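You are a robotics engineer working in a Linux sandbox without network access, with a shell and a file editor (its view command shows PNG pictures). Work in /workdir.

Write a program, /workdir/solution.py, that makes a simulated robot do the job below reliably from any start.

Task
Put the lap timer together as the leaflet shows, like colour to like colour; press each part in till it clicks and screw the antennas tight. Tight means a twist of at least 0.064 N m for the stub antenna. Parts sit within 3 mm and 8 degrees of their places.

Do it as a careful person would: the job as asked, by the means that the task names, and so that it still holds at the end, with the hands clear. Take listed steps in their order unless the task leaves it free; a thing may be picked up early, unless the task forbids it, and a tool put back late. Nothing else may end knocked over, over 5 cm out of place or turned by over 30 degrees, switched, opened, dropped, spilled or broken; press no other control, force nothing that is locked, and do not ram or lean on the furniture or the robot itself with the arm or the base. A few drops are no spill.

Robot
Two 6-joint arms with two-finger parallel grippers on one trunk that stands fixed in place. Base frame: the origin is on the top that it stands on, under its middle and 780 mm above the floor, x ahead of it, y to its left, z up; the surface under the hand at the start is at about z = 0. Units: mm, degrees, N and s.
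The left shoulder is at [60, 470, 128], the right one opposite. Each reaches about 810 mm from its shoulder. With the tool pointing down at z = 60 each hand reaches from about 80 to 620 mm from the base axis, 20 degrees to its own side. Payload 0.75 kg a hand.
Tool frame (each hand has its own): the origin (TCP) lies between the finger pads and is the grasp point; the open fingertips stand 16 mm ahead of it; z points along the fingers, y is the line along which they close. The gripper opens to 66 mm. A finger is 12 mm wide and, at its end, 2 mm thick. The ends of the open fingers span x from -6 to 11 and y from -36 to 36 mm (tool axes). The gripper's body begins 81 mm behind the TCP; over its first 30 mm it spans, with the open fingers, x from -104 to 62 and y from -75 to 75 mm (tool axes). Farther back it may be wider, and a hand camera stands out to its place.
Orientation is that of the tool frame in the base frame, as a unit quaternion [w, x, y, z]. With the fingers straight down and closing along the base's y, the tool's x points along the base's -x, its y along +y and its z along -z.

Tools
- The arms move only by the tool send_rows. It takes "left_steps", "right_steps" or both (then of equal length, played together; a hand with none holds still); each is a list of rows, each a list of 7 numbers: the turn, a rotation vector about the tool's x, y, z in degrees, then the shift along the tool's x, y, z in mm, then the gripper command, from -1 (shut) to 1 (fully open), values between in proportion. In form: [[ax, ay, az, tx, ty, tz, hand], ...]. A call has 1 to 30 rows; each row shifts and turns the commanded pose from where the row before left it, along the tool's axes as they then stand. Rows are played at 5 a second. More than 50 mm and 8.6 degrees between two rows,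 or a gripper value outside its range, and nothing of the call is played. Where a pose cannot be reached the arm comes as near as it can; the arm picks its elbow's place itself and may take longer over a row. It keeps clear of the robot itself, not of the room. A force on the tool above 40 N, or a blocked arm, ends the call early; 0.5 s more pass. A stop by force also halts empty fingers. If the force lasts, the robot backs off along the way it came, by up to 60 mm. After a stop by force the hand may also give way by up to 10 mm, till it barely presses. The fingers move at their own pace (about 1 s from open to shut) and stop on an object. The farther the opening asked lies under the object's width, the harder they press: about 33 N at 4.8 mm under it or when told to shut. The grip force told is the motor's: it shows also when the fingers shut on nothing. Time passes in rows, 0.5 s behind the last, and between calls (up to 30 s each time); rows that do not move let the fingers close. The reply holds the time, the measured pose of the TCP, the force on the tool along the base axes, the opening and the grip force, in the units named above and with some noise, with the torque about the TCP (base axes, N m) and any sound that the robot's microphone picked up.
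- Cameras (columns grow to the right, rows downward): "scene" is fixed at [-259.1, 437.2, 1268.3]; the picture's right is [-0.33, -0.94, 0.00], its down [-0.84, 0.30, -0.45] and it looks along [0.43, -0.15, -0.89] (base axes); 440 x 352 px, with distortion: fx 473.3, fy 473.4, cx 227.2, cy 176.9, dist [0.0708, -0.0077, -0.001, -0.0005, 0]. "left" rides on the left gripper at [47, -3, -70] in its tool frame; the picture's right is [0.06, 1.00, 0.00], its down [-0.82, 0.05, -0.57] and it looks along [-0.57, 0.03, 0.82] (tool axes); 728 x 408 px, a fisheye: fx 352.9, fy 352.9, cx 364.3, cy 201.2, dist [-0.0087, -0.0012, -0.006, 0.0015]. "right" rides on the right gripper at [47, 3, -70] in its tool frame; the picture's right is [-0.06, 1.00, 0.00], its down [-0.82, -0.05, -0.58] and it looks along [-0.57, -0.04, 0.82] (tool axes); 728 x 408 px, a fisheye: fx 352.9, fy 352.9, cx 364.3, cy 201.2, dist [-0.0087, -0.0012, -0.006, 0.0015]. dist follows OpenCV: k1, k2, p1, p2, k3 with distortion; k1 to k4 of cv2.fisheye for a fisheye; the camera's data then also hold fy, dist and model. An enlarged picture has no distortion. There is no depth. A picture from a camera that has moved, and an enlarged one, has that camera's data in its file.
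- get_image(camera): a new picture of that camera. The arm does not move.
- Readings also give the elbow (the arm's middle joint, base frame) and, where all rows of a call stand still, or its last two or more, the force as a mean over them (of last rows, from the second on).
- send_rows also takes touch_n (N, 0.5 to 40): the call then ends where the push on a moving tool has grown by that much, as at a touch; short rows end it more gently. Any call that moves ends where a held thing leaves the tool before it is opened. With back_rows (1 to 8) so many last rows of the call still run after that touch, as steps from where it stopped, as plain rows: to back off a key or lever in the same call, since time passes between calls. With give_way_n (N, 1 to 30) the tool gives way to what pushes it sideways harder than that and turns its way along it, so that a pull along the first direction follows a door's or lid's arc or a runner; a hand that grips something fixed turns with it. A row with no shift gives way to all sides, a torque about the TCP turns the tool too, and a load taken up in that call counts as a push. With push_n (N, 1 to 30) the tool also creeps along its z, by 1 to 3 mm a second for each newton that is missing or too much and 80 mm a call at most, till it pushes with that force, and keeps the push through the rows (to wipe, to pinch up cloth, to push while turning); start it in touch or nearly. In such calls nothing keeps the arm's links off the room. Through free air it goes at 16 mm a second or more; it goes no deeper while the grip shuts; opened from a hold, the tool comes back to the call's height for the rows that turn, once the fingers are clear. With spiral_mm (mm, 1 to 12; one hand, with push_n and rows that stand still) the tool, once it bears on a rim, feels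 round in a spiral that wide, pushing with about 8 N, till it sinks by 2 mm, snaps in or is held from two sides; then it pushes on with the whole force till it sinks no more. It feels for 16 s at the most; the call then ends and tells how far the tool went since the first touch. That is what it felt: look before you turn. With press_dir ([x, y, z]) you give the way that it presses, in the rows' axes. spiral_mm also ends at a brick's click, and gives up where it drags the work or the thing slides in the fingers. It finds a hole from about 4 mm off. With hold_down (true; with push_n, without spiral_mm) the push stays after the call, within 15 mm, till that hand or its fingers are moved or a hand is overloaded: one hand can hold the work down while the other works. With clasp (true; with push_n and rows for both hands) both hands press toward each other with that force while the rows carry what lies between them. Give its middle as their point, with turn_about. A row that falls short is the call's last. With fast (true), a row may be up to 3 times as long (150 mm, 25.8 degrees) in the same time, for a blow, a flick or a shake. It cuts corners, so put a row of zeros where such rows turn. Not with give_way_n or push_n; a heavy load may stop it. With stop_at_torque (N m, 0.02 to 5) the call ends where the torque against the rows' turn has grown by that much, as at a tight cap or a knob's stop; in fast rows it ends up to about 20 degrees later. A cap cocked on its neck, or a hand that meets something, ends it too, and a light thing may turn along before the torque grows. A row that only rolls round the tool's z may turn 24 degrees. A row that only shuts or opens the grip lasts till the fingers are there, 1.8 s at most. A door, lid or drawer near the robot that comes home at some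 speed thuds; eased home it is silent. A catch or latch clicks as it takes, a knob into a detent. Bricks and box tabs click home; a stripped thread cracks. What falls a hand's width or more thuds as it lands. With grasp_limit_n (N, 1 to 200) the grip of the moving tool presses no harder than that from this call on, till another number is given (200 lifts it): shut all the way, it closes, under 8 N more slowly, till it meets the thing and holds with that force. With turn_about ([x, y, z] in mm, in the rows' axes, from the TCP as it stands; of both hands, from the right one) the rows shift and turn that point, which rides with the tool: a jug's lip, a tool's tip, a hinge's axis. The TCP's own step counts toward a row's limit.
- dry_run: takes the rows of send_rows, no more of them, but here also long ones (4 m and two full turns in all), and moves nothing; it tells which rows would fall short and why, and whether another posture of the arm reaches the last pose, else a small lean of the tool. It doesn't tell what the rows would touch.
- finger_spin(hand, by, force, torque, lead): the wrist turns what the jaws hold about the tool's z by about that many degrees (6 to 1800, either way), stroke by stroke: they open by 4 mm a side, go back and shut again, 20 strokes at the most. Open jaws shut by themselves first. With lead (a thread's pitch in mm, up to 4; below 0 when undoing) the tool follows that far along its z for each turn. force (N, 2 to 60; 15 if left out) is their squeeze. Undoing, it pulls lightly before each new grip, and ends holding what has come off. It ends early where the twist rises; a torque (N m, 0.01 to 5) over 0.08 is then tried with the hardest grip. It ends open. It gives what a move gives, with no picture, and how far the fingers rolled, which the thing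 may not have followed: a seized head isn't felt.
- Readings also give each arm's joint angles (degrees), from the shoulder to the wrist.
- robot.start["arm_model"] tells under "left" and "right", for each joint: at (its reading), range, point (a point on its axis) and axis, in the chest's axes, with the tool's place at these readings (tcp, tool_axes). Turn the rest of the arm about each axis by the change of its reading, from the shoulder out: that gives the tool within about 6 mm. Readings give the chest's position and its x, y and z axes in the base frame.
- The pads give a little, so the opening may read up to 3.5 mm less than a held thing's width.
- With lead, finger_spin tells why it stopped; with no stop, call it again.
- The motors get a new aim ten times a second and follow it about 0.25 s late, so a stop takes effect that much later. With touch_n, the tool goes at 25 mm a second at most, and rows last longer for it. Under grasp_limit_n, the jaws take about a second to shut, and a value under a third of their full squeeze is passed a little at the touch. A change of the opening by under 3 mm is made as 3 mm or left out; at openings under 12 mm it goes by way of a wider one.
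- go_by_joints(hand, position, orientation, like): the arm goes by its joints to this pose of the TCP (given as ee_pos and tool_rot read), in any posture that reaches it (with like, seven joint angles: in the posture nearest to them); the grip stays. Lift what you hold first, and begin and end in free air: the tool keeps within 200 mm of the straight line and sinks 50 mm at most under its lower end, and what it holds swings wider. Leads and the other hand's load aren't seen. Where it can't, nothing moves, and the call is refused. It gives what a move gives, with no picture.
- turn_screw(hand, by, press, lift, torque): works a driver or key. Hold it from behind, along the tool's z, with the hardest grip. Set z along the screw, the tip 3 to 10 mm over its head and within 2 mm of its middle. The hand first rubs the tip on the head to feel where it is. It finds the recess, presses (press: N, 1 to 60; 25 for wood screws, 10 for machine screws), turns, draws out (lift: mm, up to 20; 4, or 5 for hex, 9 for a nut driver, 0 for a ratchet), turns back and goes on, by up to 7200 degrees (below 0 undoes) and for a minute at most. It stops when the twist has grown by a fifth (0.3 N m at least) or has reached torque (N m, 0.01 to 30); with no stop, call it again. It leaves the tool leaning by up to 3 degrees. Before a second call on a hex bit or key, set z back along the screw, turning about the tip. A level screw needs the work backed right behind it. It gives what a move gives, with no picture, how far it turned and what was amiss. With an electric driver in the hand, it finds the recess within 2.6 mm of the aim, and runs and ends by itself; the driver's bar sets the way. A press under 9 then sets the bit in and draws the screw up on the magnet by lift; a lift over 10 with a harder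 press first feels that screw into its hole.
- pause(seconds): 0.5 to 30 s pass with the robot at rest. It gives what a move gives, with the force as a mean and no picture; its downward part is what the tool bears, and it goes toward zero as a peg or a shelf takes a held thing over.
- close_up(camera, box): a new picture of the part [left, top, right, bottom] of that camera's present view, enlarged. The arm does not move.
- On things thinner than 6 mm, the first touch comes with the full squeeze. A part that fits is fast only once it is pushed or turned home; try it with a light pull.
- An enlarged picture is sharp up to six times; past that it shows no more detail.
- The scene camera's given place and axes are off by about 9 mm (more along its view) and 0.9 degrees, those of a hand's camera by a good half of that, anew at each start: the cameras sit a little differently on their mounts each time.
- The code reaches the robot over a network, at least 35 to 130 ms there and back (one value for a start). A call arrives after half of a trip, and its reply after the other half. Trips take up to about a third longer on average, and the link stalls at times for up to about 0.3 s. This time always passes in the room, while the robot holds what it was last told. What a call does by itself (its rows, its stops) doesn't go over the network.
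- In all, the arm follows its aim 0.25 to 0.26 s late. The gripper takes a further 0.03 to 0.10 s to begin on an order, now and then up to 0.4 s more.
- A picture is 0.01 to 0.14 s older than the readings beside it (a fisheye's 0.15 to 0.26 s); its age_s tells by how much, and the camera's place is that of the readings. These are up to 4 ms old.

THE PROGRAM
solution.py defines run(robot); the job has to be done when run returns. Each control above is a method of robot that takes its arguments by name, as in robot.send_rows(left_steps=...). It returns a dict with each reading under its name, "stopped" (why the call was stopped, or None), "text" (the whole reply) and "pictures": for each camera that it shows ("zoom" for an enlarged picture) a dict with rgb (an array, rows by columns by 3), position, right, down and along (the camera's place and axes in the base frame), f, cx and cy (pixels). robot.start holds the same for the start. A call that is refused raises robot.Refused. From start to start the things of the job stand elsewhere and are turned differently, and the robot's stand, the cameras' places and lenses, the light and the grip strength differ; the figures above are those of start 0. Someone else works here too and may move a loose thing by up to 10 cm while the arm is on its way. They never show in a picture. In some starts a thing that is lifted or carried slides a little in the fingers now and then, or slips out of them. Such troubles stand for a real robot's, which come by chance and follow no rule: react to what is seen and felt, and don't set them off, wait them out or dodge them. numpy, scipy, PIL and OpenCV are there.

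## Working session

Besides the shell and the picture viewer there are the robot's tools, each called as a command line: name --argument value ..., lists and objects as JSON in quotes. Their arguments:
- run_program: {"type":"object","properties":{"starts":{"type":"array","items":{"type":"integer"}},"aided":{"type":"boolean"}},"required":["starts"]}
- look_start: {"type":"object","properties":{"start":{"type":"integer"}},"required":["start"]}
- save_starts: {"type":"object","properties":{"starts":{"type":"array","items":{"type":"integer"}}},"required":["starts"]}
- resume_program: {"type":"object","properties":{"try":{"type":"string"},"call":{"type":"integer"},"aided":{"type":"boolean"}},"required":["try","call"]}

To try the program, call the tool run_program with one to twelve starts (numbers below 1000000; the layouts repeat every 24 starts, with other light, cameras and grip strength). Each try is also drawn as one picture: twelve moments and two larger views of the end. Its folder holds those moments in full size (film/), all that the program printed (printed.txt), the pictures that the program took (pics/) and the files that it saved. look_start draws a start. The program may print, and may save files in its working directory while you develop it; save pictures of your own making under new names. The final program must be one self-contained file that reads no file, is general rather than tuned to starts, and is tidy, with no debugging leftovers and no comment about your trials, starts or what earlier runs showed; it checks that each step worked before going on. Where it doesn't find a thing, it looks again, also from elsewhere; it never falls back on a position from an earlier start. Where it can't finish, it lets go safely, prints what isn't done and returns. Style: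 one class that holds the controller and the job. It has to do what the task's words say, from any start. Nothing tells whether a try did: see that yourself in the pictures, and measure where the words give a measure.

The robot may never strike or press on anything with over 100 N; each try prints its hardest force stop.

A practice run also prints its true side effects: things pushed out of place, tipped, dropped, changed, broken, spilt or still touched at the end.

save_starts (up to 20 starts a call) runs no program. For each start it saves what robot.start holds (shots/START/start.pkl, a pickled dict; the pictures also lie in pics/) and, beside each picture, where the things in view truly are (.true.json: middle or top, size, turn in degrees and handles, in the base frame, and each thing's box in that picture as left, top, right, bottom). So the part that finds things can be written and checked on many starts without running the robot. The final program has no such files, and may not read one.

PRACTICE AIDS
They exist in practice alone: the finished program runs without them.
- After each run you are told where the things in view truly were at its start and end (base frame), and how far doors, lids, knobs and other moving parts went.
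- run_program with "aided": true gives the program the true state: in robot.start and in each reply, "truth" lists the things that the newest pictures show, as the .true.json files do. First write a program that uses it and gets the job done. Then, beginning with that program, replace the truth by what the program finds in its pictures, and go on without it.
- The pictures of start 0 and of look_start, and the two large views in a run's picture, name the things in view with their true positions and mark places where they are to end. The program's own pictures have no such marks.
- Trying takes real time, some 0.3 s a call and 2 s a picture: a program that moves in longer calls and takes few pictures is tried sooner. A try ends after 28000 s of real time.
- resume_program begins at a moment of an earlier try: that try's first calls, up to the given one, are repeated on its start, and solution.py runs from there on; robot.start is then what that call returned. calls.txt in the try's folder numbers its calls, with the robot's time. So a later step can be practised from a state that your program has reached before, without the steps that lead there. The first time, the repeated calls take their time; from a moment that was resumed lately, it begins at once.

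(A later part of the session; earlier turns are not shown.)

View /workdir/v/a.png

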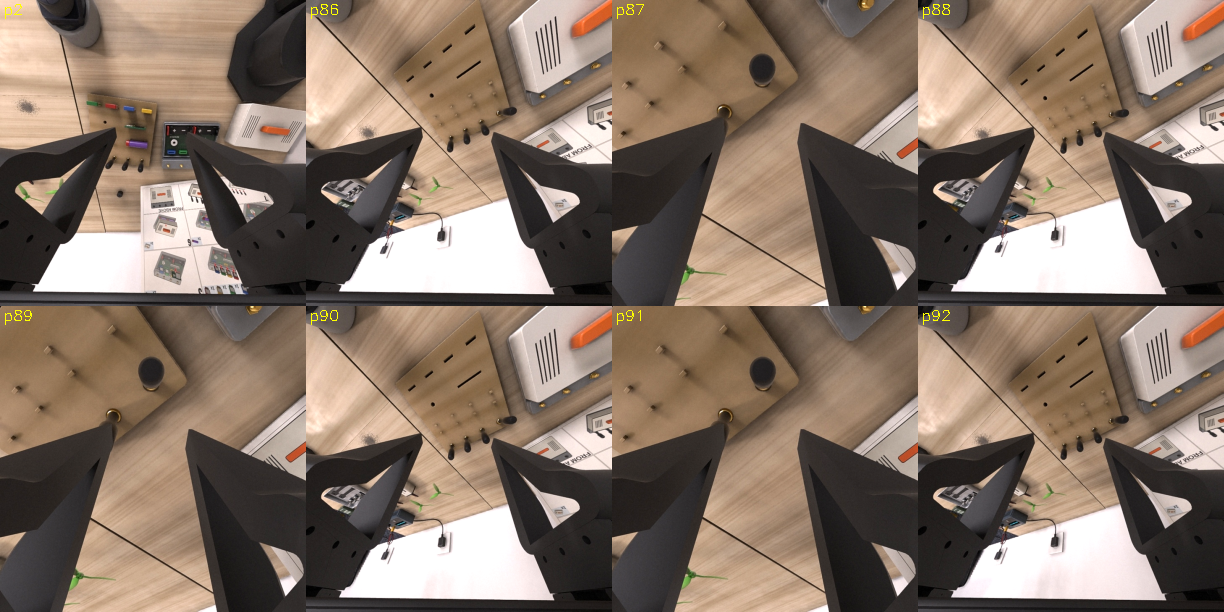

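```bash
cd /workdir/dev; ls; wc -l p1_vision.py p2_models.py p3_job.py dbg.py; cat p1_vision.py
```

```text
ana1.py
arm.py
axis.pkl
b.sh
base_cal.pkl
base_cal2.pkl
brief.sh
cal.py
cal_base.py
cal_base2.py
cal_f3.py
cal_f4.py
cal_fing.py
cal_fing2.py
cal_misc.py
cal_rack.py
ctl0.py
dbg.py
dbg0.py
e1.py
e2.py
e3.py
e4.py
ed.py
job0.py
l.sh
lib.py
models.py
off.py
old
ortho.py
p1_vision.py
p2_models.py
p3_job.py
p3_v1.py
rack_cal.pkl
show.py
t.py
t10.py
t11.py
t12.py
t2.py
t3.py
t4.py
t5.py
t6.py
t7.py
t8.py
t9.py
vis.py
x1.py
x2.py
x3.py
x4.py
x5.py
x_head.py
  325 p1_vision.py
  149 p2_models.py
  702 p3_job.py
   93 dbg.py
 1269 total
"""Puts the lap timer together with the left arm, guided by its hand camera.

Every thing is described by a few convex solids. Their outlines are fitted to the edges in the hand camera's
pictures, which gives the fingers, the part and its place in one and the same picture, whatever the arm's own errors.
"""
from functools import lru_cache
from itertools import product
from types import SimpleNamespace

import cv2
import numpy as np
from numpy.linalg import inv, norm
from scipy.spatial import ConvexHull
from scipy.spatial.transform import Rotation

COLOURS = dict(red=(165, 40, 38), yellow=(195, 155, 35), green=(50, 130, 60), blue=(42, 72, 150),
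               white=(190, 185, 180), grey=(105, 105, 106), board=(36, 48, 38), black=(30, 28, 27),
               hole=(22, 20, 18), gold=(165, 125, 50), wood=(140, 116, 88), rack=(122, 94, 58),
               silver=(165, 152, 138), pcb=(36, 92, 54), purple=(112, 55, 150), orange=(175, 72, 28),
               cream=(160, 152, 142), brass=(85, 62, 25))
OPPONENT = np.array([[0.35, 0.35, 0.35], [0.71, -0.71, 0.0], [0.41, 0.41, -0.82]], np.float32)
NEAR, WIDE = [174, 0, 554, 380], [64, 0, 664, 408]
DOWN = np.diag([-1.0, 1.0, -1.0, 1.0])
UP = np.array([0.0, 0.0, 1.0])


# Geometry

def frame(position=(0, 0, 0), turn=(0, 0, 0)):
    """A 4 x 4 pose from a position and a rotation vector in degrees or a rotation matrix."""
    pose = np.eye(4)
    turn = np.asarray(turn, float)
    pose[:3, :3] = turn if turn.ndim == 2 else Rotation.from_rotvec(turn, degrees=True).as_matrix()
    pose[:3, 3] = position
    return pose


def twist(pose):
    """Position and rotation vector (degrees) of a pose, as six numbers."""
    return np.r_[pose[:3, 3], Rotation.from_matrix(pose[:3, :3]).as_rotvec(degrees=True)]


def apply(pose, points):
    return np.asarray(points, float) @ pose[:3, :3].T + pose[:3, 3]


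def unit(vectors):
    return vectors / (norm(vectors, axis=-1, keepdims=True) + 1e-12)


def angle(first, second):
    return np.degrees(np.arccos(np.clip((unit(first) * unit(second)).sum(-1), -1, 1)))


def wrap(degrees):
    return (degrees + 180) % 360 - 180


def spin(degrees):
    return frame(turn=(0, 0, degrees))


def lifted(pose, height):
    return frame((0, 0, height)) @ pose


def backed(pose, distance):
    return pose @ frame((0, 0, -distance))


def gap(goal, pose):
    """The shift and the turn, in base axes, from one pose to another."""
    return np.r_[goal[:3, 3] - pose[:3, 3], twist(goal @ inv(pose))[3:]]


def shifted(pose, change):
    """A pose after a shift and a turn about its own origin, both in base axes."""
    return frame(pose[:3, 3] + change[:3], (frame(turn=change[3:]) @ pose)[:3, :3])


def plumb(axis):
    """The shortest turn, as a rotation vector in degrees, from straight up to an axis."""
    return unit(np.cross(UP, axis)) * angle(UP, axis)


def heading(pose):
    """The turn about the vertical that is left when a pose's z is set upright."""
    return twist(frame(turn=-plumb(pose[:3, 2])) @ pose)[5]


def leeway(pose, pivot, deviations):
    """Covariance, in a pose's own axes, of shifts along and turns about the axes of a pivot pose."""
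    pivot = inv(pose) @ pivot
    axes = pivot[:3, :3]
    lever = np.block([[axes, np.radians(np.cross(pivot[:3, 3], axes.T)).T], [np.zeros((3, 3)), axes]]) * deviations
    return lever @ lever.T


def block(x, y, size_x, size_y, bottom, top, corner=0.0, bevel=0.0):
    """Corner points of an upright box with rounded corners and a bevelled top."""
    angles = np.radians([0, 30, 60, 90] if corner > 2 else [0, 90] if corner else [45])
    levels = [(bottom, 0), (top - bevel, 0), (top, bevel)] if bevel else [(bottom, 0), (top, 0)]
    return np.array([(x + i * (size_x / 2 - corner - inset + corner * np.cos(a)),
                      y + j * (size_y / 2 - corner - inset + corner * np.sin(a)), z)
                     for z, inset in levels for i in (-1, 1) for j in (-1, 1) for a in angles])


def lathe(x, y, profile, sides=24):
    """Points of an upright round body, from (radius, height) pairs."""
    angles = np.arange(sides) * 2 * np.pi / sides
    return np.array([(x + r * np.cos(a), y + r * np.sin(a), z) for r, z in profile for a in angles])


def moved(solids, pose):
    return [(apply(pose, points), colour, weight) for points, colour, weight in solids]


def shape(solids):
    """Edges and planes of convex solids, each given as (points, colour, weight of its outline in a fit)."""
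    ends, normals, owner, planes, first, count = [], [], [], [], [], 0
    for index, (points, _, _) in enumerate(solids):
        hull = ConvexHull(points)
        faces = hull.equations
        for face, (corners, neighbours) in enumerate(zip(hull.simplices, hull.neighbors)):
            for k, other in enumerate(neighbours):
                if other > face and faces[face, :3] @ faces[other, :3] < 0.9999:
                    ends.append((count + corners[k - 1], count + corners[k - 2]))
                    normals.append((faces[face, :3], faces[other, :3]))
                    owner.append(index)
        first.append(len(planes))
        planes.extend(np.unique(faces.round(5), axis=0))
        count += len(points)
    return SimpleNamespace(solids=solids, points=np.vstack([s[0] for s in solids]), ends=np.array(ends),
                           normals=np.array(normals), owner=np.array(owner), planes=np.array(planes, np.float32),
                           first=np.array(first), colours=np.array([COLOURS[s[1]] for s in solids], float),
                           weights=np.array([s[2] for s in solids], float))


def wireframe(model, pitch=9.0):
    """Points along a model's edges, about a pitch apart."""
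    points = np.vstack([np.linspace(a, b, 2 + int(norm(b - a) / pitch)) for a, b in model.points[model.ends]])
    return points[np.unique((points / 4).round(), axis=0, return_index=True)[1]]


def cast(model, pose, rays):
    """Distance to the first solid along each camera ray, and which solid that is."""
    back = inv(pose)
    slope = (rays @ back[:3, :3].T).astype(np.float32) @ model.planes[:, :3].T
    slope[np.abs(slope) < 1e-9] = 1e-9
    depth = -(model.planes[:, :3] @ back[:3, 3] + model.planes[:, 3]).astype(np.float32) / slope
    enter = np.maximum.reduceat(np.where(slope < 0, depth, -1e9), model.first, axis=1)
    leave = np.minimum.reduceat(np.where(slope > 0, depth, 1e9), model.first, axis=1)
    enter = np.where((enter < leave) & (enter > 0), enter, np.inf)
    return enter.min(1), enter.argmin(1)


# Pictures

def camera_pose(picture):
    axes = Rotation.from_matrix(np.array([picture[k] for k in ("right", "down", "along")]).T).as_matrix()
    return frame(picture["position"], axes)


def white_balance(rgb):
    """The gain for each colour channel that gives the desk, the warmer of the bright areas, its usual colour."""
    pixels = rgb.reshape(-1, 3).astype(float)
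    pixels = pixels[pixels.sum(1) > 0.7 * np.percentile(pixels.sum(1), 70)]
    warmth = np.clip((pixels[:, 0] - pixels[:, 2]) / pixels.sum(1) * 700 + 50, 0, 255).astype(np.uint8)
    return COLOURS["wood"] / np.median(pixels[warmth > cv2.threshold(warmth, 0, 1, cv2.THRESH_OTSU)[0]], axis=0)


def make_view(picture, gain):
    """An undistorted picture, ready for fitting."""
    rgb = cv2.GaussianBlur((picture["rgb"] * gain).astype(np.float32), (0, 0), 0.8)
    return SimpleNamespace(tones=rgb @ OPPONENT.T, hsv=cv2.cvtColor(rgb, cv2.COLOR_RGB2HSV), f=picture["f"],
                           centre=np.array([picture["cx"], picture["cy"]]), size=np.array(rgb.shape[1::-1]))


def project(view, points):
    return points[..., :2] / np.maximum(points[..., 2:], 1.0) * view.f + view.centre


def rays_of(view, pixels):
    flat = (np.asarray(pixels, float) - view.centre) / view.f
    return unit(np.concatenate([flat, np.ones_like(flat[..., :1])], -1))


def sample(image, pixels, border=cv2.BORDER_REPLICATE):
    pixels = pixels.astype(np.float32)
    return cv2.remap(image, pixels[..., 0], pixels[..., 1], cv2.INTER_LINEAR, borderMode=border)


def blobs(view, colour):
    """Middles and areas, in pixels, of the patches of a colour."""
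    hue, saturation, value = cv2.split(view.hsv)
    if colour == "black":
        mask = value < 52
    else:
        wanted = cv2.cvtColor(np.float32([[COLOURS[colour]]]), cv2.COLOR_RGB2HSV)[0, 0, 0]
        width, least = (11, 0.58) if wanted < 70 else (26, 0.3)
        mask = (np.abs(wrap(hue - wanted)) < width) & (saturation > least) & (value > 55)
    mask = cv2.morphologyEx(mask.astype(np.uint8), cv2.MORPH_OPEN if colour == "black" else cv2.MORPH_CLOSE, np.ones((5, 5)))
    _, _, stats, middles = cv2.connectedComponentsWithStats(mask)
    return middles[1:], stats[1:, cv2.CC_STAT_AREA]


def paleness(view):
    """A picture that is 1 on paper and paint, -1 on wood and 0 on anything dark."""
    _, saturation, value = cv2.split(view.hsv)
    return np.clip((0.27 - saturation) * 15, -1, 1) * (value > 60)


def outline(view, model, pose, others, count=500):
    """Visible points of a model's outlines, with their direction and the change of colour across them."""
    eye = inv(pose)[:3, 3]
    a, b = model.points[model.ends[:, 0]], model.points[model.ends[:, 1]]
    facing = np.einsum("eki,ei->ek", model.normals, eye - a) > 0
    pa, pb = apply(pose, a), apply(pose, b)
    ua, ub = project(view, pa), project(view, pb)
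    keep = (facing[:, 0] != facing[:, 1]) & (model.weights[model.owner] > 0) & (pa[:, 2] > 15) & (pb[:, 2] > 15)
    keep &= (np.maximum(ua, ub) > 0).all(1) & (np.minimum(ua, ub) < view.size).all(1)
    length = np.where(keep, np.minimum(norm(ub - ua, axis=1), 800), 0)
    total = np.cumsum(length)
    marks = np.arange(1.0, total[-1], max(2.0, total[-1] / (2 * count)))
    edge = np.searchsorted(total, marks)
    part = ((total[edge] - marks) / length[edge])[:, None]
    points = a[edge] * (1 - part) + b[edge] * part
    pixels = project(view, apply(pose, points))
    out = unit(ub - ua)[edge] @ np.array([[0, 1], [-1, 0]])
    towards = project(view, apply(pose, points + 0.1 * model.normals[edge].sum(1))) - pixels
    out *= np.sign((out * towards).sum(1))[:, None]
    inside = ((pixels > 3) & (pixels < view.size - 4)).all(1)
    edge, points, pixels, out = (v[inside] for v in (edge, points, pixels, out))
    rays = rays_of(view, np.vstack([pixels - 1.2 * out, pixels + 2.0 * out]))
    depth, solid = cast(model, pose, rays)
    colour = np.where(np.isfinite(depth)[:, None], model.colours[solid], COLOURS["wood"])
    own = np.where(np.isfinite(depth), solid, -1)
    for other, other_pose in others:
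        other_depth, other_solid = cast(other, other_pose, rays)
        nearer = other_depth < depth
        depth[nearer], colour[nearer], own[nearer] = other_depth[nearer], other.colours[other_solid[nearer]], -1
    n, solid = len(edge), model.owner[edge]
    step = (colour[n:] - colour[:n]) @ OPPONENT.T
    seen = (own[:n] == solid) & (norm(step, axis=1) > 18) & (depth[n:] > norm(points - eye, axis=1) - 2.5)
    return SimpleNamespace(points=points[seen], out=out[seen], step=step[seen], solid=solid[seen], edge=edge[seen],
                           weight=model.weights[solid[seen]], light=(colour[n:] + colour[:n])[seen] @ OPPONENT[0] / 2)


def response(change, step):
    """How well changes of colour agree with the expected steps: about 1 for a full match."""
    size = norm(step, axis=1)[:, None]
    along = np.einsum("nki,ni->nk", change, step) / size
    aside = np.sqrt(np.maximum((change ** 2).sum(2) - along ** 2, 0))
    return (along - 0.5 * aside) / (0.45 * size)


def match(view, marks, pixels, span):
    """For each outline point, the offset to the best edge within span pixels, and its strength."""
    offsets = np.arange(-span - 3, span + 4)
    profile = sample(view.tones, pixels[:, None] + offsets[:, None] * marks.out[:, None])
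    shade = np.clip(marks.light / (profile[..., 0].mean(1) + 1), 1, 2)
    strength = shade[:, None] * response(profile[:, 4:] - profile[:, :-4], marks.step)
    left, mid, right = strength[:, :-2], strength[:, 1:-1], strength[:, 2:]
    peaks = np.where((mid >= left) & (mid > right), np.clip(mid, 0, 1.5), 0)
    best = (np.sqrt(peaks) * np.exp(-0.5 * (offsets[3:-3] / span) ** 2)).argmax(1)
    rows = np.arange(len(best))
    left, mid, right, peak = (v[rows, best] for v in (left, mid, right, peaks))
    fine = np.clip(0.5 * (left - right) / np.minimum(left - 2 * mid + right, -1e-6), -0.5, 0.5)
    return offsets[3:-3][best] + fine, np.clip((peak - 0.15) / 0.35, 0, 1)


def best_shift(view, marks, pixels, span):
    """The shift in the picture that lays an outline best on the picture's edges."""
    stride = max(1, len(pixels) // 200)
    pixels, out, step = pixels[::stride], marks.out[::stride], marks.step[::stride]
    pitch = max(2.0, span / 20)
    line = np.arange(-span, span + 1, pitch)
    shifts = np.stack(np.meshgrid(line, line), -1).reshape(-1, 2)
    soft = cv2.GaussianBlur(view.tones, (0, 0), 0.5 * pitch)
    spots = pixels[:, None] + shifts
    change = sample(soft, spots + pitch * out[:, None]) - sample(soft, spots - pitch * out[:, None])
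    score = marks.weight[::stride] @ np.clip(response(change, step), 0, 1)
    return shifts[(score * (1 - 0.1 * (shifts ** 2).sum(1) / span ** 2)).argmax()]


def slopes(view, pose, points):
    """Pixel motion of model points for a shift (mm) and a turn (degrees) in the model's own axes."""
    seen = apply(pose, points)
    lens = np.zeros((len(points), 2, 3))
    lens[:, 0, 0] = lens[:, 1, 1] = view.f / seen[:, 2]
    lens[:, :, 2] = -view.f * seen[:, :2] / seen[:, 2:] ** 2
    lens = lens @ pose[:3, :3]
    return np.concatenate([lens, np.radians(np.cross(points[:, None], lens))], 2)


def fit(view, model, guess, spread, others=(), search=0, spans=(12, 8, 5, 3, 3, 3)):
    """Fit a model's pose in the camera to the picture's edges.

    spread is the covariance of the guess in the model's own axes, others are (model, pose) pairs that hide it or
    lie behind it, and search is how many pixels the guess may be off. The score is the matched share of the outline.
    """
    prior, pose = inv(spread), guess
    for turn, span in enumerate(((search,) if search else ()) + tuple(spans)):
        if turn < 3 or turn == len(spans) - 2:
            marks = outline(view, model, pose, others)
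        if len(marks.points) < 15:
            return SimpleNamespace(pose=guess, score=0.0, count=0)
        pixels = project(view, apply(pose, marks.points))
        if search and turn == 0:
            offset = marks.out @ best_shift(view, marks, pixels, span)
            strength, span = np.ones(len(offset)), 1e3
        else:
            offset, strength = match(view, marks, pixels, span)
        goal = (pixels * marks.out).sum(1) + offset
        for _ in range(3):
            miss = goal - (project(view, apply(pose, marks.points)) * marks.out).sum(1)
            rows = np.einsum("ni,nij->nj", marks.out, slopes(view, pose, marks.points))
            noise = 1.5 + 0.5 * min(span, 12)
            weight = marks.weight * strength / (1 + (miss / (0.3 * span)) ** 2) / noise ** 2
            change = np.linalg.solve(rows.T @ (rows * weight[:, None]) + prior,
                                     rows.T @ (weight * miss) - prior @ twist(inv(guess) @ pose))
            pose = pose @ frame(change[:3], change[3:])
    close = np.abs(miss) < 1 + 0.2 * view.f / apply(pose, marks.points)[:, 2]
    score = np.average(strength * close, weights=marks.weight)
    return SimpleNamespace(pose=pose, score=score, count=len(miss))
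```

```bash
cd /workdir/dev; cat p2_models.py
```

```text
# The hand and the things of the job

SLOTS = dict(red=57, yellow=19, green=-19, blue=-57)
RACK_SLOTS = dict(yellow=69, blue=23, red=-23, green=-69)
POSTS = ((66, 69), (22, 23), (-22, -23), (-66, -69))
HOLDERS = (39, -39)


def finger_solids(width):
    """The two fingers, in the tool's frame; only their ends count in a fit."""
    tip = [(x, y, 16) for x in (8.9, -1.1) for y in (-0.1, 1.6)]
    middle = [(x, y, -20) for x in (16, -14.1) for y in (3.5, 17.8)]
    root = [(x, y, z) for x in (24, -26) for y in (7, 29) for z in (-52, -73)]
    return [(np.array([(x, side * (width / 2 + y), z) for x, y, z in points]), "black", weight)
            for side in (-1, 1) for points, weight in ((tip + middle, 1), (middle + root, 0))]


@lru_cache
def hand_points(width):
    """Points on the whole hand, in the tool's frame."""
    body = (block(-2, 0, 66, 152, -110, -73), block(51, 0, 22, 44, -92, -70), block(-75, 0, 80, 44, -143, -97))
    return wireframe(shape(finger_solids(width) + [(points, "black", 0) for points in body]))


def thing(name, solids, key=None, rests=(((0, 0, 0), 360),), **details):
    """A thing with its pose on what carries it (on; None is the desk).

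    key is the colour, middle and area of a patch to spot it by; rests are the turns in which it can lie,
    each with the span of headings that look different; a round thing has an axis. A part is looked at from its
    stations and then goes in along its path; both count from the mouth of its seat, which lies by entry above the seat.
    """
    model = shape(solids)
    rests = [(lifted(frame(turn=turn), -apply(frame(turn=turn), model.points)[:, 2].min()), span) for turn, span in rests]
    usual = dict(name=name, model=model, key=key, rests=rests, pose=None, on=None, last_seen=None, cradle=None, tried=[],
                 axis=None, box=NEAR, stations=((0, 0, 30), (0, 0, 14), (0, 0, 7)), path=(frame((0, 0, 1.5)), frame((0, 0, -3.5))),
                 threaded=False, done=False)
    return SimpleNamespace(**{**usual, **details})


def grips(pinch, depth, yaw=0, pitches=(0, 12, -12, 24, -24, 35, -35, 45, -45), shifts=(0,), rolls=(0,), along=1.0):
    """Ways to pinch a part at a point: the tool's pose in the part's frame before and after the fingers shut."""
    def tool(flip, pitch, shift, roll):
        return frame(pinch, (0, 0, yaw + flip)) @ DOWN @ frame(turn=(roll, pitch, 0)) @ frame((-along, shift, -depth))
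    return [SimpleNamespace(open=tool(flip, pitch, shift, roll), shut=tool(flip, pitch, 0, 0), shift=shift,
                            cost=0.05 * pitch ** 2 + 0.05 * shift ** 2 + 0.3 * roll ** 2)
            for flip, pitch, shift, roll in product((0, 180), pitches, shifts, rolls)]


def timer_base():
    """The base has its origin on the desk under its middle, and x towards the antenna posts."""
    solids = [(block(0.5, 0, 148.6, 172, 3, 10, 5, 0.85), "grey", 0.3),
              (block(59.4, 0, 30.8, 172, 10, 26.8, 5, 0.85), "grey", 0.5),
              (block(-17.3, 0, 104, 163, 10, 12.9), "board", 0),
              (block(-14.6, 27, 10.1, 58.6, 12.9, 20.35, 0.4, 0.4), "white", 1),
              (block(-14.6, 19, 3.45, 36.5, 20.33, 20.37), "hole", 1),
              (block(-14.6, 47, 3.45, 12.5, 20.33, 20.37), "hole", 1),
              (lathe(-13.6, -51, [(10, 12.9), (10, 19.25)]), "white", 1),
              (lathe(-13.6, -51, [(4.35, 19.23), (4.35, 19.27)]), "hole", 1)]
    solids += [(block(x, 0, 3, 166, 10, 16.5), "grey", 0) for x in (-69.8, 35.2)]
    solids += [(block(-17.3, y, 108, 3, 10, 16.5), "grey", 0) for y in (-81.5, 81.5)]
    for colour, y in SLOTS.items():
        solids += [(block(18.4, y, 10.1, 24.5, 12.9, 20.35, 0.4, 0.4), colour, 1),
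                   (block(18.4, y, 3.48, 18.5, 20.33, 20.37), "hole", 1)]
    for y, _ in POSTS:
        solids += [(lathe(62.45, y, [(4.7, 26.8), (4.7, 28.45)], 12), "gold", 0.5),
                   (lathe(62.45, y, [(3, 28.45), (3, 35), (2, 36)], 12), "gold", 1)]
    for y in HOLDERS:
        solids += [(block(-51.5, y, 24.8, 71.8, 12.9, 14.55), "black", 0),
                   (block(-51.5, y - 34.5, 24.8, 2.8, 14.55, 28.65, 0.4, 0.4), "red", 1),
                   (block(-51.5, y + 34.5, 24.8, 2.8, 14.55, 28.65), "black", 0)]
        solids += [(block(-51.5, y + at, a, b, 14.55, 14.6), "white", 1)
                   for at, a, b in ((-13.85, 1.8, 8.5), (-13.85, 8.5, 1.8), (14.05, 1.8, 10))]
    base = thing("base", solids, ("blue", (18.4, SLOTS["blue"], 19), 300))
    base.rests = [(frame(), 360)]
    return base


def parts_rack():
    holes = [lathe(79.5, y, [(6.9, 13.98), (6.9, 14.02)]) for _, y in POSTS] + [block(-32, 42, 4, 54, 13.98, 14.02)]
    holes += [block(-79, y, 4, 19.3, 13.98, 14.02) for y in RACK_SLOTS.values()]
    return thing("rack", [(block(0, 0, 199.7, 189.8, 0, 14, 6, 0.8), "rack", 0.2)] + [(hole, "hole", 0.6) for hole in holes])


def leaflet():
    """The standing leaflet has its origin under the middle of its front foot."""
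    wedge = np.array([(x, y, z) for x, z in ((0, 0), (134, 265), (193, 0)) for y in (-210, 210)])
    return thing("leaflet", [(wedge, "white", 0)])


def wall():
    return thing("wall", [(block(100, 0, 200, 2400, 0, 900), "white", 0)])


def card(colour):
    """A receiver card; like the other upright parts, it has its origin at the end that goes in."""
    solids = [(np.vstack([block(0, 0, 8.7, 25.8, 31, 39, 1, 1), block(0, 0, 6.7, 23.8, 30, 31)]), colour, 1),
              (block(0, 0, 2.8, 25.7, 9, 30), colour, 1), (block(0, 0, 9, 19.6, 12.2, 29.4, 0.3, 0.3), "silver", 0.5),
              (block(0, 0, 2.8, 18, 0, 9), colour, 0.5)]
    return thing(f"{colour} card", solids, (colour, (0, 0, 35), 300), [((0, 90, 0), 360), ((90, 0, 0), 360)],
                 turns=[spin(0), spin(180)], grips=grips((0, 0, 35), 8), size=26, opening=42,
                 seat=frame((18.4, SLOTS[colour], 11.35)), entry=9, push=18, cradle=frame((-79, RACK_SLOTS[colour], 5)))


def processor():
    solids = [(block(0, 0, 2.8, 57.7, 9, 37.7), "pcb", 1), (block(-2.9, 11, 5.75, 25.9, 12, 34.5), "black", 0.5),
              (block(-2, -16.1, 4, 15.5, 22, 34), "silver", 0.5),
              (block(0, -8, 2.8, 36, 0, 9), "gold", 0), (block(0, 20, 2.8, 12, 0, 9), "gold", 0)]
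    return thing("processor", solids, ("pcb", (0, 0, 24), 1000), [((0, 90, 0), 360), ((0, -90, 0), 360)],
                 turns=[spin(0)], grips=grips((0, 0, 32), 9), size=58, opening=66,
                 seat=frame((-14.6, 27, 11.35)), entry=9, push=20, cradle=frame((-32, 42, 5)))


def beeper():
    solids = [(lathe(0, 0, [(11, 9), (11, 21.5), (10.5, 22)]), "black", 1), (lathe(0, 0, [(4, 0), (4, 9)]), "black", 0.3)]
    return thing("beeper", solids, ("black", (0, 0, 15), 520), [((0, 0, 0), 1), ((0, 90, 0), 360)], axis=2,
                 turns=[spin(a) for a in range(0, 360, 15)], grips=grips((0, 0, 16), 10), size=22, opening=42,
                 seat=frame((-13.6, -51, 10.25)), entry=9, push=20)


def cell(y):
    """A cell has its origin in its middle, and its red end towards -y. It is slid in aslant, against the black plate."""
    solids = moved([(lathe(0, 0, [(9, -22.3), (9, 31.8), (8.3, 32.5)]), "purple", 1),
                    (lathe(0, 0, [(8.2, -32.5), (9.1, -31.6), (9.1, -22.3)]), "red", 1)], frame(turn=(-90, 0, 0)))
    path = [frame((0, along, height), (tilt, 0, 0)) for along, height, tilt in ((-2.5, 4, -7), (-2.5, -1, -7), (2.2, -1, -7), (1.8, -6, 0))]
    return thing("cell", solids, ("purple", (0, 4.5, 0), 1000), axis=1, path=path,
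                 turns=[frame(turn=(0, a, 0)) for a in range(-32, 33, 8)], grips=grips((0, 0, 0), 11, 90), size=18,
                 opening=40, seat=frame((-51.5, y, 23.55)), entry=14, push=26)


def hood():
    """The hood hides the base from the camera, so it is first held to one side. It goes on corner first."""
    solids = [(block(0, 0, 114, 172, 0, 46.5, 4.2, 1.8), "cream", 1), (block(0, 0, 15, 63.4, 46.5, 64, 2.8, 1.8), "orange", 1)]
    solids += [(block(0, side * y, 58.5, 1.9, 46.48, 46.52), "hole", 1) for side in (-1, 1) for y in range(48, 73, 6)]
    ways = grips((0, 0, 57), 9, 90, (0, 10, -10), (0, 10, -10, 19, -19), (0, 7, -7))
    path = [frame((out, out, height), (2, -3, 0)) for out, height in ((-2.5, 8), (-2.5, 1.2), (1.8, 1.2))] + [frame((1, 1, -4.5))]
    return thing("hood", solids, ("orange", (0, 0, 60), 1300), [((0, 0, 0), 180)], box=WIDE,
                 stations=((-85, 0, 52), (-2, 0, 50), (-2, 0, 22), (-3, 0, 7)), path=path,
                 turns=[spin(0), spin(180)], grips=ways, size=16, opening=40, seat=frame((-17.3, 0, 10.5)), entry=6, push=28)


def antenna(y, rack_y):
    solids = [(lathe(0, 0, [(4.95, 34), (8.05, 38.5), (8.05, 65.8), (6.07, 70)]), "black", 1),
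              (lathe(0, 0, [(5.25, 11.3), (4.95, 34)]), "black", 1), (lathe(0, 0, [(6.4, 0), (6.4, 10.8)]), "brass", 1),
              (lathe(0, 0, [(6.4, 10.8), (6.1, 11.3)]), "gold", 0.5)]
    return thing("antenna", solids, ("black", (0, 0, 46), 700), [((0, 90, 0), 360)], axis=2,
                 turns=[spin(a) for a in range(0, 360, 15)], grips=grips((0, 0, 60), 8, pitches=(0,), along=0), size=16,
                 opening=34, seat=frame((62.45, y, 28.2)), entry=7.8, threaded=True, cradle=frame((79.5, rack_y, 4.5)))
```

```bash
cd /workdir/dev; sed -n 1,360p p3_job.py
```

```text
# The job

JOINTS = [0, 1, 3, 4, 5, 6]
FRICTION = np.array([0.13, 0.45, 0.3, 0.1, 0.15, 0.08])
AIMS = ((0, 0), (0, 0), (0.6, 0), (-0.6, 0), (0, 0.6), (0, -0.6), (1.2, 0), (-1.2, 0))
PINCH = frame((0, 0, 9))
SLIDES = ((0.93, (0, 3, 6, 9), (0,), (0,)), (0.72, (-4, 0, 4, 8), (-4, 4), (0,)), (0.55, (-6, 0, 7), range(-96, 97, 12), (25,)))
PARKED = frame((300, -420, 260)) @ DOWN
SURVEY = [frame(spot, (0, tilt, 0)) @ DOWN for spot, tilt in (((370, 400, 260), 10), ((220, 170, 250), 15),
                                                              ((350, 90, 260), 10), ((410, 130, 260), -15))]


class LapTimerJob:
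    """Controls the left arm and does the job. A step that goes wrong raises RuntimeError and is tried again."""

    def __init__(self, robot):
        self.robot, start = robot, robot.start
        self.arm = start["arm_model"]["left"]
        joints = np.array(self.arm["point"] + [self.arm["tcp"]])
        self.shoulder = joints[1] + start["chest position"]
        self.links = norm(np.diff(joints[[1, 3, 5, 7]], axis=0), axis=1)
        self.held, self.hold, self.grip, self.slack, self.clicked = None, None, 1.0, np.zeros(6), False
        self.take_readings(start)
        self.nominal_mount = self.mount = inv(self.read) @ camera_pose(start["pictures"]["left"])
        self.lean, self.rise, self.levels, self.gain = np.zeros(3), 0.0, [], None

        self.base, self.rack, self.hood = timer_base(), parts_rack(), hood()
        self.antennas = [antenna(*post) for post in POSTS]
        self.parts = [*map(card, SLOTS), processor(), beeper(), *map(cell, HOLDERS), self.hood, *self.antennas]
        for part in self.parts:
            if part.cradle is not None:
                part.on, part.pose = self.rack, part.cradle
        self.hand = SimpleNamespace()
        foot = [(lathe(*self.shoulder[:2], [(r, 0), (r, top)], 8), "black", 0) for r, top in ((110, 20), (70, 130))]
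        self.room = [thing("robot", foot + [(lathe(0, 0, [(70, 0), (70, 600)], 8), "grey", 0)], pose=frame())]

    # The arm

    def take_readings(self, reply):
        self.reply, self.width = reply, reply["left_width"]
        self.read = self.reading("left")

    def reading(self, side):
        turn = Rotation.from_quat(np.roll(self.reply[side + "_tool_rot"], -1))
        return frame(self.reply[side + "_ee_pos"], turn.as_matrix())

    def bearing(self, pose):
        return np.degrees(np.arctan2(pose[1, 3] - self.shoulder[1], pose[0, 3] - self.shoulder[0]))

    def levelled(self, pose, sign=1):
        """A pose as read, corrected for the lean and height that the pictures showed; sign -1 is the way back."""
        lean = frame(turn=sign * apply(spin(self.bearing(pose)), self.lean))
        return frame(pose[:3, 3] + sign * self.rise * UP, (lean @ pose)[:3, :3])

    @property
    def tool(self):
        return self.levelled(self.read)

    def jacobian(self):
        chain, columns = frame(self.reply["chest position"]), []
        for j in JOINTS:
            axis, point = np.array(self.arm["axis"][j]), np.array(self.arm["point"][j])
            now = chain[:3, :3] @ axis
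            columns.append(np.r_[np.radians(np.cross(now, self.read[:3, 3] - apply(chain, point))), now])
            turn = self.reply["left_joint angles"][j] - self.arm["at"][j]
            chain = chain @ frame(point) @ frame(turn=axis * turn) @ frame(-point)
        return np.array(columns).T

    def line(self, start, goal, step):
        """Poses along a straight line, with the wrist turned the way that stays inside its range."""
        ends = [np.r_[p[:3, 3], plumb(-p[:3, 2]), wrap(heading(p @ DOWN) - self.bearing(p))] for p in (start, goal)]
        count = max(1, int(np.ceil(norm(ends[1][:3] - ends[0][:3]) / step)))
        while True:
            poses = np.array([frame(v[:3], v[3:6]) @ spin(v[6] + self.bearing(frame(v[:3]))) @ DOWN
                              for v in np.linspace(*ends, count + 1)])
            turn = np.degrees(Rotation.from_matrix((inv(poses[:-1]) @ poses[1:])[:, :3, :3]).magnitude()).max()
            if turn < 8.5:
                return poses
            count = int(count * turn / 8.5) + 1

    def rows(self, poses):
        steps = [twist(inv(a) @ b).tolist() for a, b in zip(poses, poses[1:])]
        return [step[3:] + step[:3] + [self.grip] for step in steps]

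    def still(self, count):
        return [[0.0] * 6 + [self.grip]] * count

    def send(self, rows, **options):
        """Play rows; tells whether they all ran."""
        for first in range(0, len(rows), 30):
            self.take_readings(self.robot.send_rows(left_steps=rows[first:first + 30], **options))
            self.clicked = self.clicked or "snap" in self.reply["text"]
            if self.reply["stopped"]:
                self.slack[:] = 0
                return False
        return True

    def move(self, goal, step=40, hold=1, touching=False):
        """Go straight to a pose. On short ways each joint is first sent on by as much as friction holds it back."""
        start, goal, jacobian = self.read, self.levelled(goal, -1), self.jacobian()
        turns = np.linalg.solve(jacobian, gap(goal, start))
        way = np.clip(turns * np.maximum(norm(jacobian[:3], axis=0), 0.6) / 0.8, -1, 1) * (np.abs(turns).max() < 8)
        lead = np.abs(way) * (np.sign(way) * FRICTION - self.slack)
        begin, end = (shifted(pose, jacobian @ lead) for pose in (start, goal))
        ran = self.send(self.rows([start, *self.line(begin, end, step)]) + self.still(hold))
        self.check_grip()
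        if not ran:
            raise RuntimeError("the arm met something on its way")
        turns, left = (np.linalg.solve(self.jacobian(), gap(goal, pose)) for pose in (start, self.read))
        self.slack = self.slack + lead + left
        if not touching:
            followed = np.sign(turns) * (turns - left) > 0.08
            self.slack = np.where(followed, np.sign(turns) * FRICTION, np.clip(self.slack, -FRICTION, FRICTION))

    def settle(self, goal, within):
        """Creep up to a pose till the readings agree with it."""
        for _ in range(6):
            self.move(goal, 8)
            if norm(gap(goal, self.tool)[:3] * (1, 1, 0.5)) < within:
                break

    def set_grip(self, width, force=200):
        self.grip = float(np.clip(width / 33 - 1, -1, 1))
        self.send(self.still(3), grasp_limit_n=force)

    def check_grip(self):
        part = self.held
        if part and self.reply["stopped"]:
            self.send(self.still(4))
        if part and self.width < part.size - 6:
            self.lose(part)
            raise RuntimeError(f"the {part.name} slipped out of the fingers")

    def park_right_arm(self):
        start = self.reading("right")
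        way = gap(PARKED, start)
        count = 1 + int(max(norm(way[:3]) / 45, norm(way[3:]) / 8))
        poses = [shifted(start, change) for change in np.linspace(0, way, count + 1)]
        self.take_readings(self.robot.send_rows(right_steps=self.rows(poses)[:30]))

    # What is where

    def pose_of(self, item):
        if item.on is None:
            return item.pose
        carrier = self.tool if item.on is self.hand else item.on.pose
        return None if carrier is None else carrier @ item.pose

    def put(self, item, pose, on=None):
        item.on = on
        item.pose = pose if on is None else inv(self.tool if on is self.hand else on.pose) @ pose
        self.held = next((part for part in self.parts if part.on is self.hand), None)

    def lose(self, item):
        item.last_seen = self.pose_of(item)
        self.put(item, None)

    def load(self, holder):
        return [part for part in self.parts if part.on is holder]

    def whole(self, item):
        """The model of a thing together with the parts that it holds."""
        load = [solid for part in self.load(item) for solid in moved(part.model.solids, part.pose)]
        return shape(item.model.solids + load) if load else item.model

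    def known(self, *but):
        items = [self.base, self.rack, *self.parts, *self.room]
        return [item for item in items if not any(item is other for other in but) and self.pose_of(item) is not None]

    # Keeping clear

    def posture(self, poses):
        """The elbow's and the wrist's place for tool poses, and a cost for nearing the ends of the joints' ranges."""
        upper, fore, hand = self.links
        wrist = poses[:, :3, 3] - hand * poses[:, :3, 2]
        reach = wrist - self.shoulder
        span = norm(reach, axis=1)
        sink = angle(reach, UP) - np.degrees(np.arccos(np.clip((upper ** 2 + span ** 2 - fore ** 2) / (2 * upper * span), -1, 1)))
        radians = np.radians(sink)[:, None]
        elbow = self.shoulder + upper * (unit(reach * (1, 1, 0)) * np.sin(radians) + UP * np.cos(radians))
        bend = angle(wrist - elbow, poses[:, :3, 2])
        roll = angle(np.cross(wrist - elbow, poses[:, :3, 2]), poses[:, :3, 1])
        beyond = [span - upper - fore + 12, 3 * (sink - 75), 25 - bend, 3 * (bend - 118), 0.4 * (roll - 145),
                  0.5 * (205 - norm(wrist[:, :2], axis=1))]
        return elbow, wrist, (np.maximum(beyond, 0) ** 2).sum(0) + 2e-4 * roll ** 2

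    def crowding(self, poses, width, room, load=(), but=()):
        """A cost for each tool pose: the arm, the hand or its load comes closer to something than room, or strains."""
        poses = np.array(poses)
        hand = hand_points(round(width))
        points = np.vstack([hand, np.reshape(load, (-1, 3))])
        elbow, wrist, cost = self.posture(poses)
        points = np.einsum("nij,pj->npi", poses[:, :3, :3], points) + poses[:, None, :3, 3]
        points = np.concatenate([np.linspace(elbow, wrist, 6, axis=1), points], 1)
        margins = np.r_[90, [45] * 5, np.clip(-0.1 * hand[:, 2], 0, 8), np.zeros(len(load))] + room
        cost = cost + np.maximum(margins - 2 - points[..., 2], 0).max(1) ** 2
        for item in self.known(self.held, *but):
            own = apply(inv(self.pose_of(item)), points)
            doubt = 12 if item.name in ("leaflet", "wall") else 0
            low, high = item.model.points.min(0), item.model.points.max(0)
            pose_index, point_index = np.nonzero(np.maximum(low - own, own - high).max(2) < margins + doubt)
            sides = own[pose_index, point_index] @ item.model.planes[:, :3].T + item.model.planes[:, 3]
            distance = np.maximum.reduceat(sides, item.model.first, axis=1).min(1)
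            intrusion = np.zeros(len(poses))
            np.maximum.at(intrusion, pose_index, margins[point_index] + doubt - distance)
            cost += intrusion ** 2
        return cost

    def burden(self):
        return apply(self.held.pose, wireframe(self.held.model)) if self.held else ()

    def travel(self, goal):
        """Go up, across and down to a pose, by the lowest way that keeps clear of everything known."""
        def raised(pose, height):
            return lifted(pose, max(0.0, height - pose[2, 3]))

        start, width, load = self.tool, max(self.width, 33 * (self.grip + 1)), self.burden()
        middle = frame((270, 250, 0), (0, 0, heading(goal @ DOWN))) @ DOWN
        best = None
        for detour, height in product(([], [middle]), range(60, 261, 20)):
            stops = [raised(pose, height) for pose in (start, *detour, goal)]
            poses = np.vstack([self.line(a, b, 20) for a, b in zip(stops, stops[1:])])
            cost = self.crowding(poses, width, 18, load).max() + 0.1 * height + 30 * len(detour)
            if best is None or cost < best[0]:
                best = cost, stops
            if best[0] < 0.1 * height + 10:
                break
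        for stop in best[1]:
            if min(norm(gap(stop, self.tool)), norm(gap(stop, goal))) > 4:
                self.move(stop, hold=0)
        self.move(goal, hold=2)
        self.recall_level()

    # Seeing

    def look(self, box=NEAR):
        picture = self.robot.close_up(camera="left", box=box)["pictures"]["zoom"]
        if self.gain is None:
            self.gain = white_balance(picture["rgb"])
        view = make_view(picture, self.gain)
        self.read = camera_pose(picture) @ inv(self.nominal_mount)
        view.camera, view.fingers = self.tool @ self.mount, shape(finger_solids(self.width))
        return view

    def calibrate_mount(self):
        """Find out how the camera sits on the hand, from the fingers in its picture."""
        view, spread = self.look(), np.diag(np.square([5, 5, 5, 0.3, 0.3, 0.3]))
        tries = [fit(view, view.fingers, inv(self.nominal_mount @ frame((0, 0, depth))), spread, search=70)
                 for depth in range(-12, 13, 4)]
        found = fit(view, view.fingers, max(tries, key=lambda t: t.score).pose, spread)
        self.mount = inv(found.pose)
        return found.score > 0.75

    def backdrop(self, view, item):
        others = self.known(item, *self.load(item))
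        return [(view.fingers, inv(self.mount))] + [(o.model, inv(view.camera) @ self.pose_of(o)) for o in others]

    def refit(self, view, part, pose, spread, search):
        """Fit a part near a pose in the base frame; a round part keeps its turn about its axis."""
        free = np.where(np.arange(-3, 3) == part.axis, 0.01, 1)
        found = fit(view, part.model, inv(view.camera) @ pose, spread * np.outer(free, free), self.backdrop(view, part), search)
        found.pose = view.camera @ found.pose
        return found

    def recall_level(self):
        """Take the lean and height last seen from about here; gives how many degrees that may be off."""
        if not self.levels:
            return 4.0
        spot, self.lean, self.rise = min(reversed(self.levels), key=lambda level: norm(level[0] - self.read[:3, 3]) // 60)
        return 0.4 + 0.008 * norm(spot - self.read[:3, 3])

    def level_spread(self, pose, doubt, deviations):
        hand = leeway(pose, frame(self.tool[:3, 3]), doubt * np.array([0, 0, 2, 1, 1, 0]))
        return hand + leeway(pose, pose, deviations)

    def locate(self, view, holder, search, least=0.45):
        """Refresh the pose of the base or the rack; false where the picture speaks against it.

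        They stand level, so this also levels the arm's readings.
        """
        shift = 15 if search else 2
        spread = self.level_spread(holder.pose, self.recall_level(), (shift, shift, 0.1, 0.05, 0.05, shift / 3))
        view.camera = self.tool @ self.mount
        found = fit(view, self.whole(holder), inv(view.camera) @ holder.pose, spread, self.backdrop(view, holder), search)
        if found.score < least or found.count < 50:
            return found.count < 50
        self.lean = self.lean - apply(spin(-self.bearing(self.read)), plumb((view.camera @ found.pose)[:3, 2]))
        self.rise -= (self.tool @ self.mount @ found.pose)[2, 3]
        self.levels.append((self.read[:3, 3], self.lean, self.rise))
        view.camera = self.tool @ self.mount
        seen = view.camera @ found.pose
        holder.pose = frame((*seen[:2, 3], 0), (0, 0, heading(seen)))
        return True

    def confirm(self, view, holder, search):
        """Make sure that the base or the rack stands where it stood, and refresh its pose."""
        if self.locate(view, holder, search, 0.6):
            return
        score, pose = self.seek(view, holder)
        elsewhere = score > 0.6 and norm(gap(pose, holder.pose)[:2]) > 15
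        if elsewhere or not self.locate(view, holder, search, 0.35):
            self.lose(holder)
            raise RuntimeError(f"the {holder.name} is not where it was")

    def guesses(self, view, item):
        """Poses that would put a thing's key patch on a patch of that colour that nothing known accounts for."""
        keys = [item.key] if item.key else []
        keys += [(part.key[0], apply(part.pose, part.key[1]), part.key[2]) for part in self.load(item)]
        eye, others = view.camera[:3, 3], self.known(item, *self.load(item))
        for colour, point, area in [key for key in keys if key[0] != "black"][::-1][:4] or keys[-1:]:
            taken = [apply(self.pose_of(o), o.key[1]) - eye for o in others if o.key and o.key[0] == colour]
            for middle, pixels in zip(*blobs(view, colour)):
                ray = rays_of(view, middle)
                way = view.camera[:3, :3] @ ray
                if way[2] > -0.3 or any(norm(np.cross(way, spot)) < 16 for spot in taken):
                    continue
                heights = {o.name: eye[2] + way[2] * cast(o.model, inv(view.camera) @ self.pose_of(o), ray[None])[0][0]
                           for o in others}
                floor = max(0.0, *(heights.pop(name, 0.0) for name in ("base", "rack", "hood")))
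                size = pixels * ((floor - eye[2]) / way[2] / view.f) ** 2 * ray[2] ** 3 / area
                if max(heights.get(o.name, 0) for o in self.room) > 25 or not 0.2 < size < 3:
                    continue
                poses = [lifted(spin(yaw) @ rest, floor) for rest, span in item.rests for yaw in range(0, span, 12)]
                spots = [apply(pose, point) for pose in poses]
                yield [frame(eye + way * (spot[2] - eye[2]) / way[2] - spot) @ pose for pose, spot in zip(poses, spots)]

    def seek(self, view, item):
        """Search a whole picture for a thing; gives the best score and pose."""
        def refine(pose, others, spans):
            spread = leeway(pose, frame(pose[:3, 3]), (8, 8, 4, 3, 3, 6))
            return fit(view, model, inv(view.camera) @ pose, spread, others, spans=spans)

        model, backdrop, best = self.whole(item), self.backdrop(view, item), (0.0, None)
        for poses in self.guesses(view, item):
            rough = [refine(pose, backdrop[:1], (int(view.f / 25), 4)) for pose in poses]
            for found in sorted(rough, key=lambda f: -f.score * f.count ** 0.5)[:2]:
                found = refine(view.camera @ found.pose, backdrop, (12, 8, 5, 3, 3, 3))
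                pose = view.camera @ found.pose
                score = found.score * min(1.0, found.count / (0.6 * len(outline(view, model, found.pose, ()).points) + 10))
                if item.last_seen is not None:
                    score -= min(0.1, 0.001 * norm(pose[:3, 3] - item.last_seen[:3, 3]))
                if score > best[0]:
                    best = score, pose
            if best[0] > 0.7 and self.load(item):
                break
        return best

    def spot(self, view, item, least=0.6):
        score, pose = self.seek(view, item)
        if score < least:
            return False
        self.put(item, pose)
        if item is self.base or item is self.rack:
            item.pose = frame((*pose[:2, 3], 0), (0, 0, heading(pose)))
            self.locate(view, item, 30)
        return True

    def add_pale_face(self, views, item, pale, wood, xs, ys, yaws):
```

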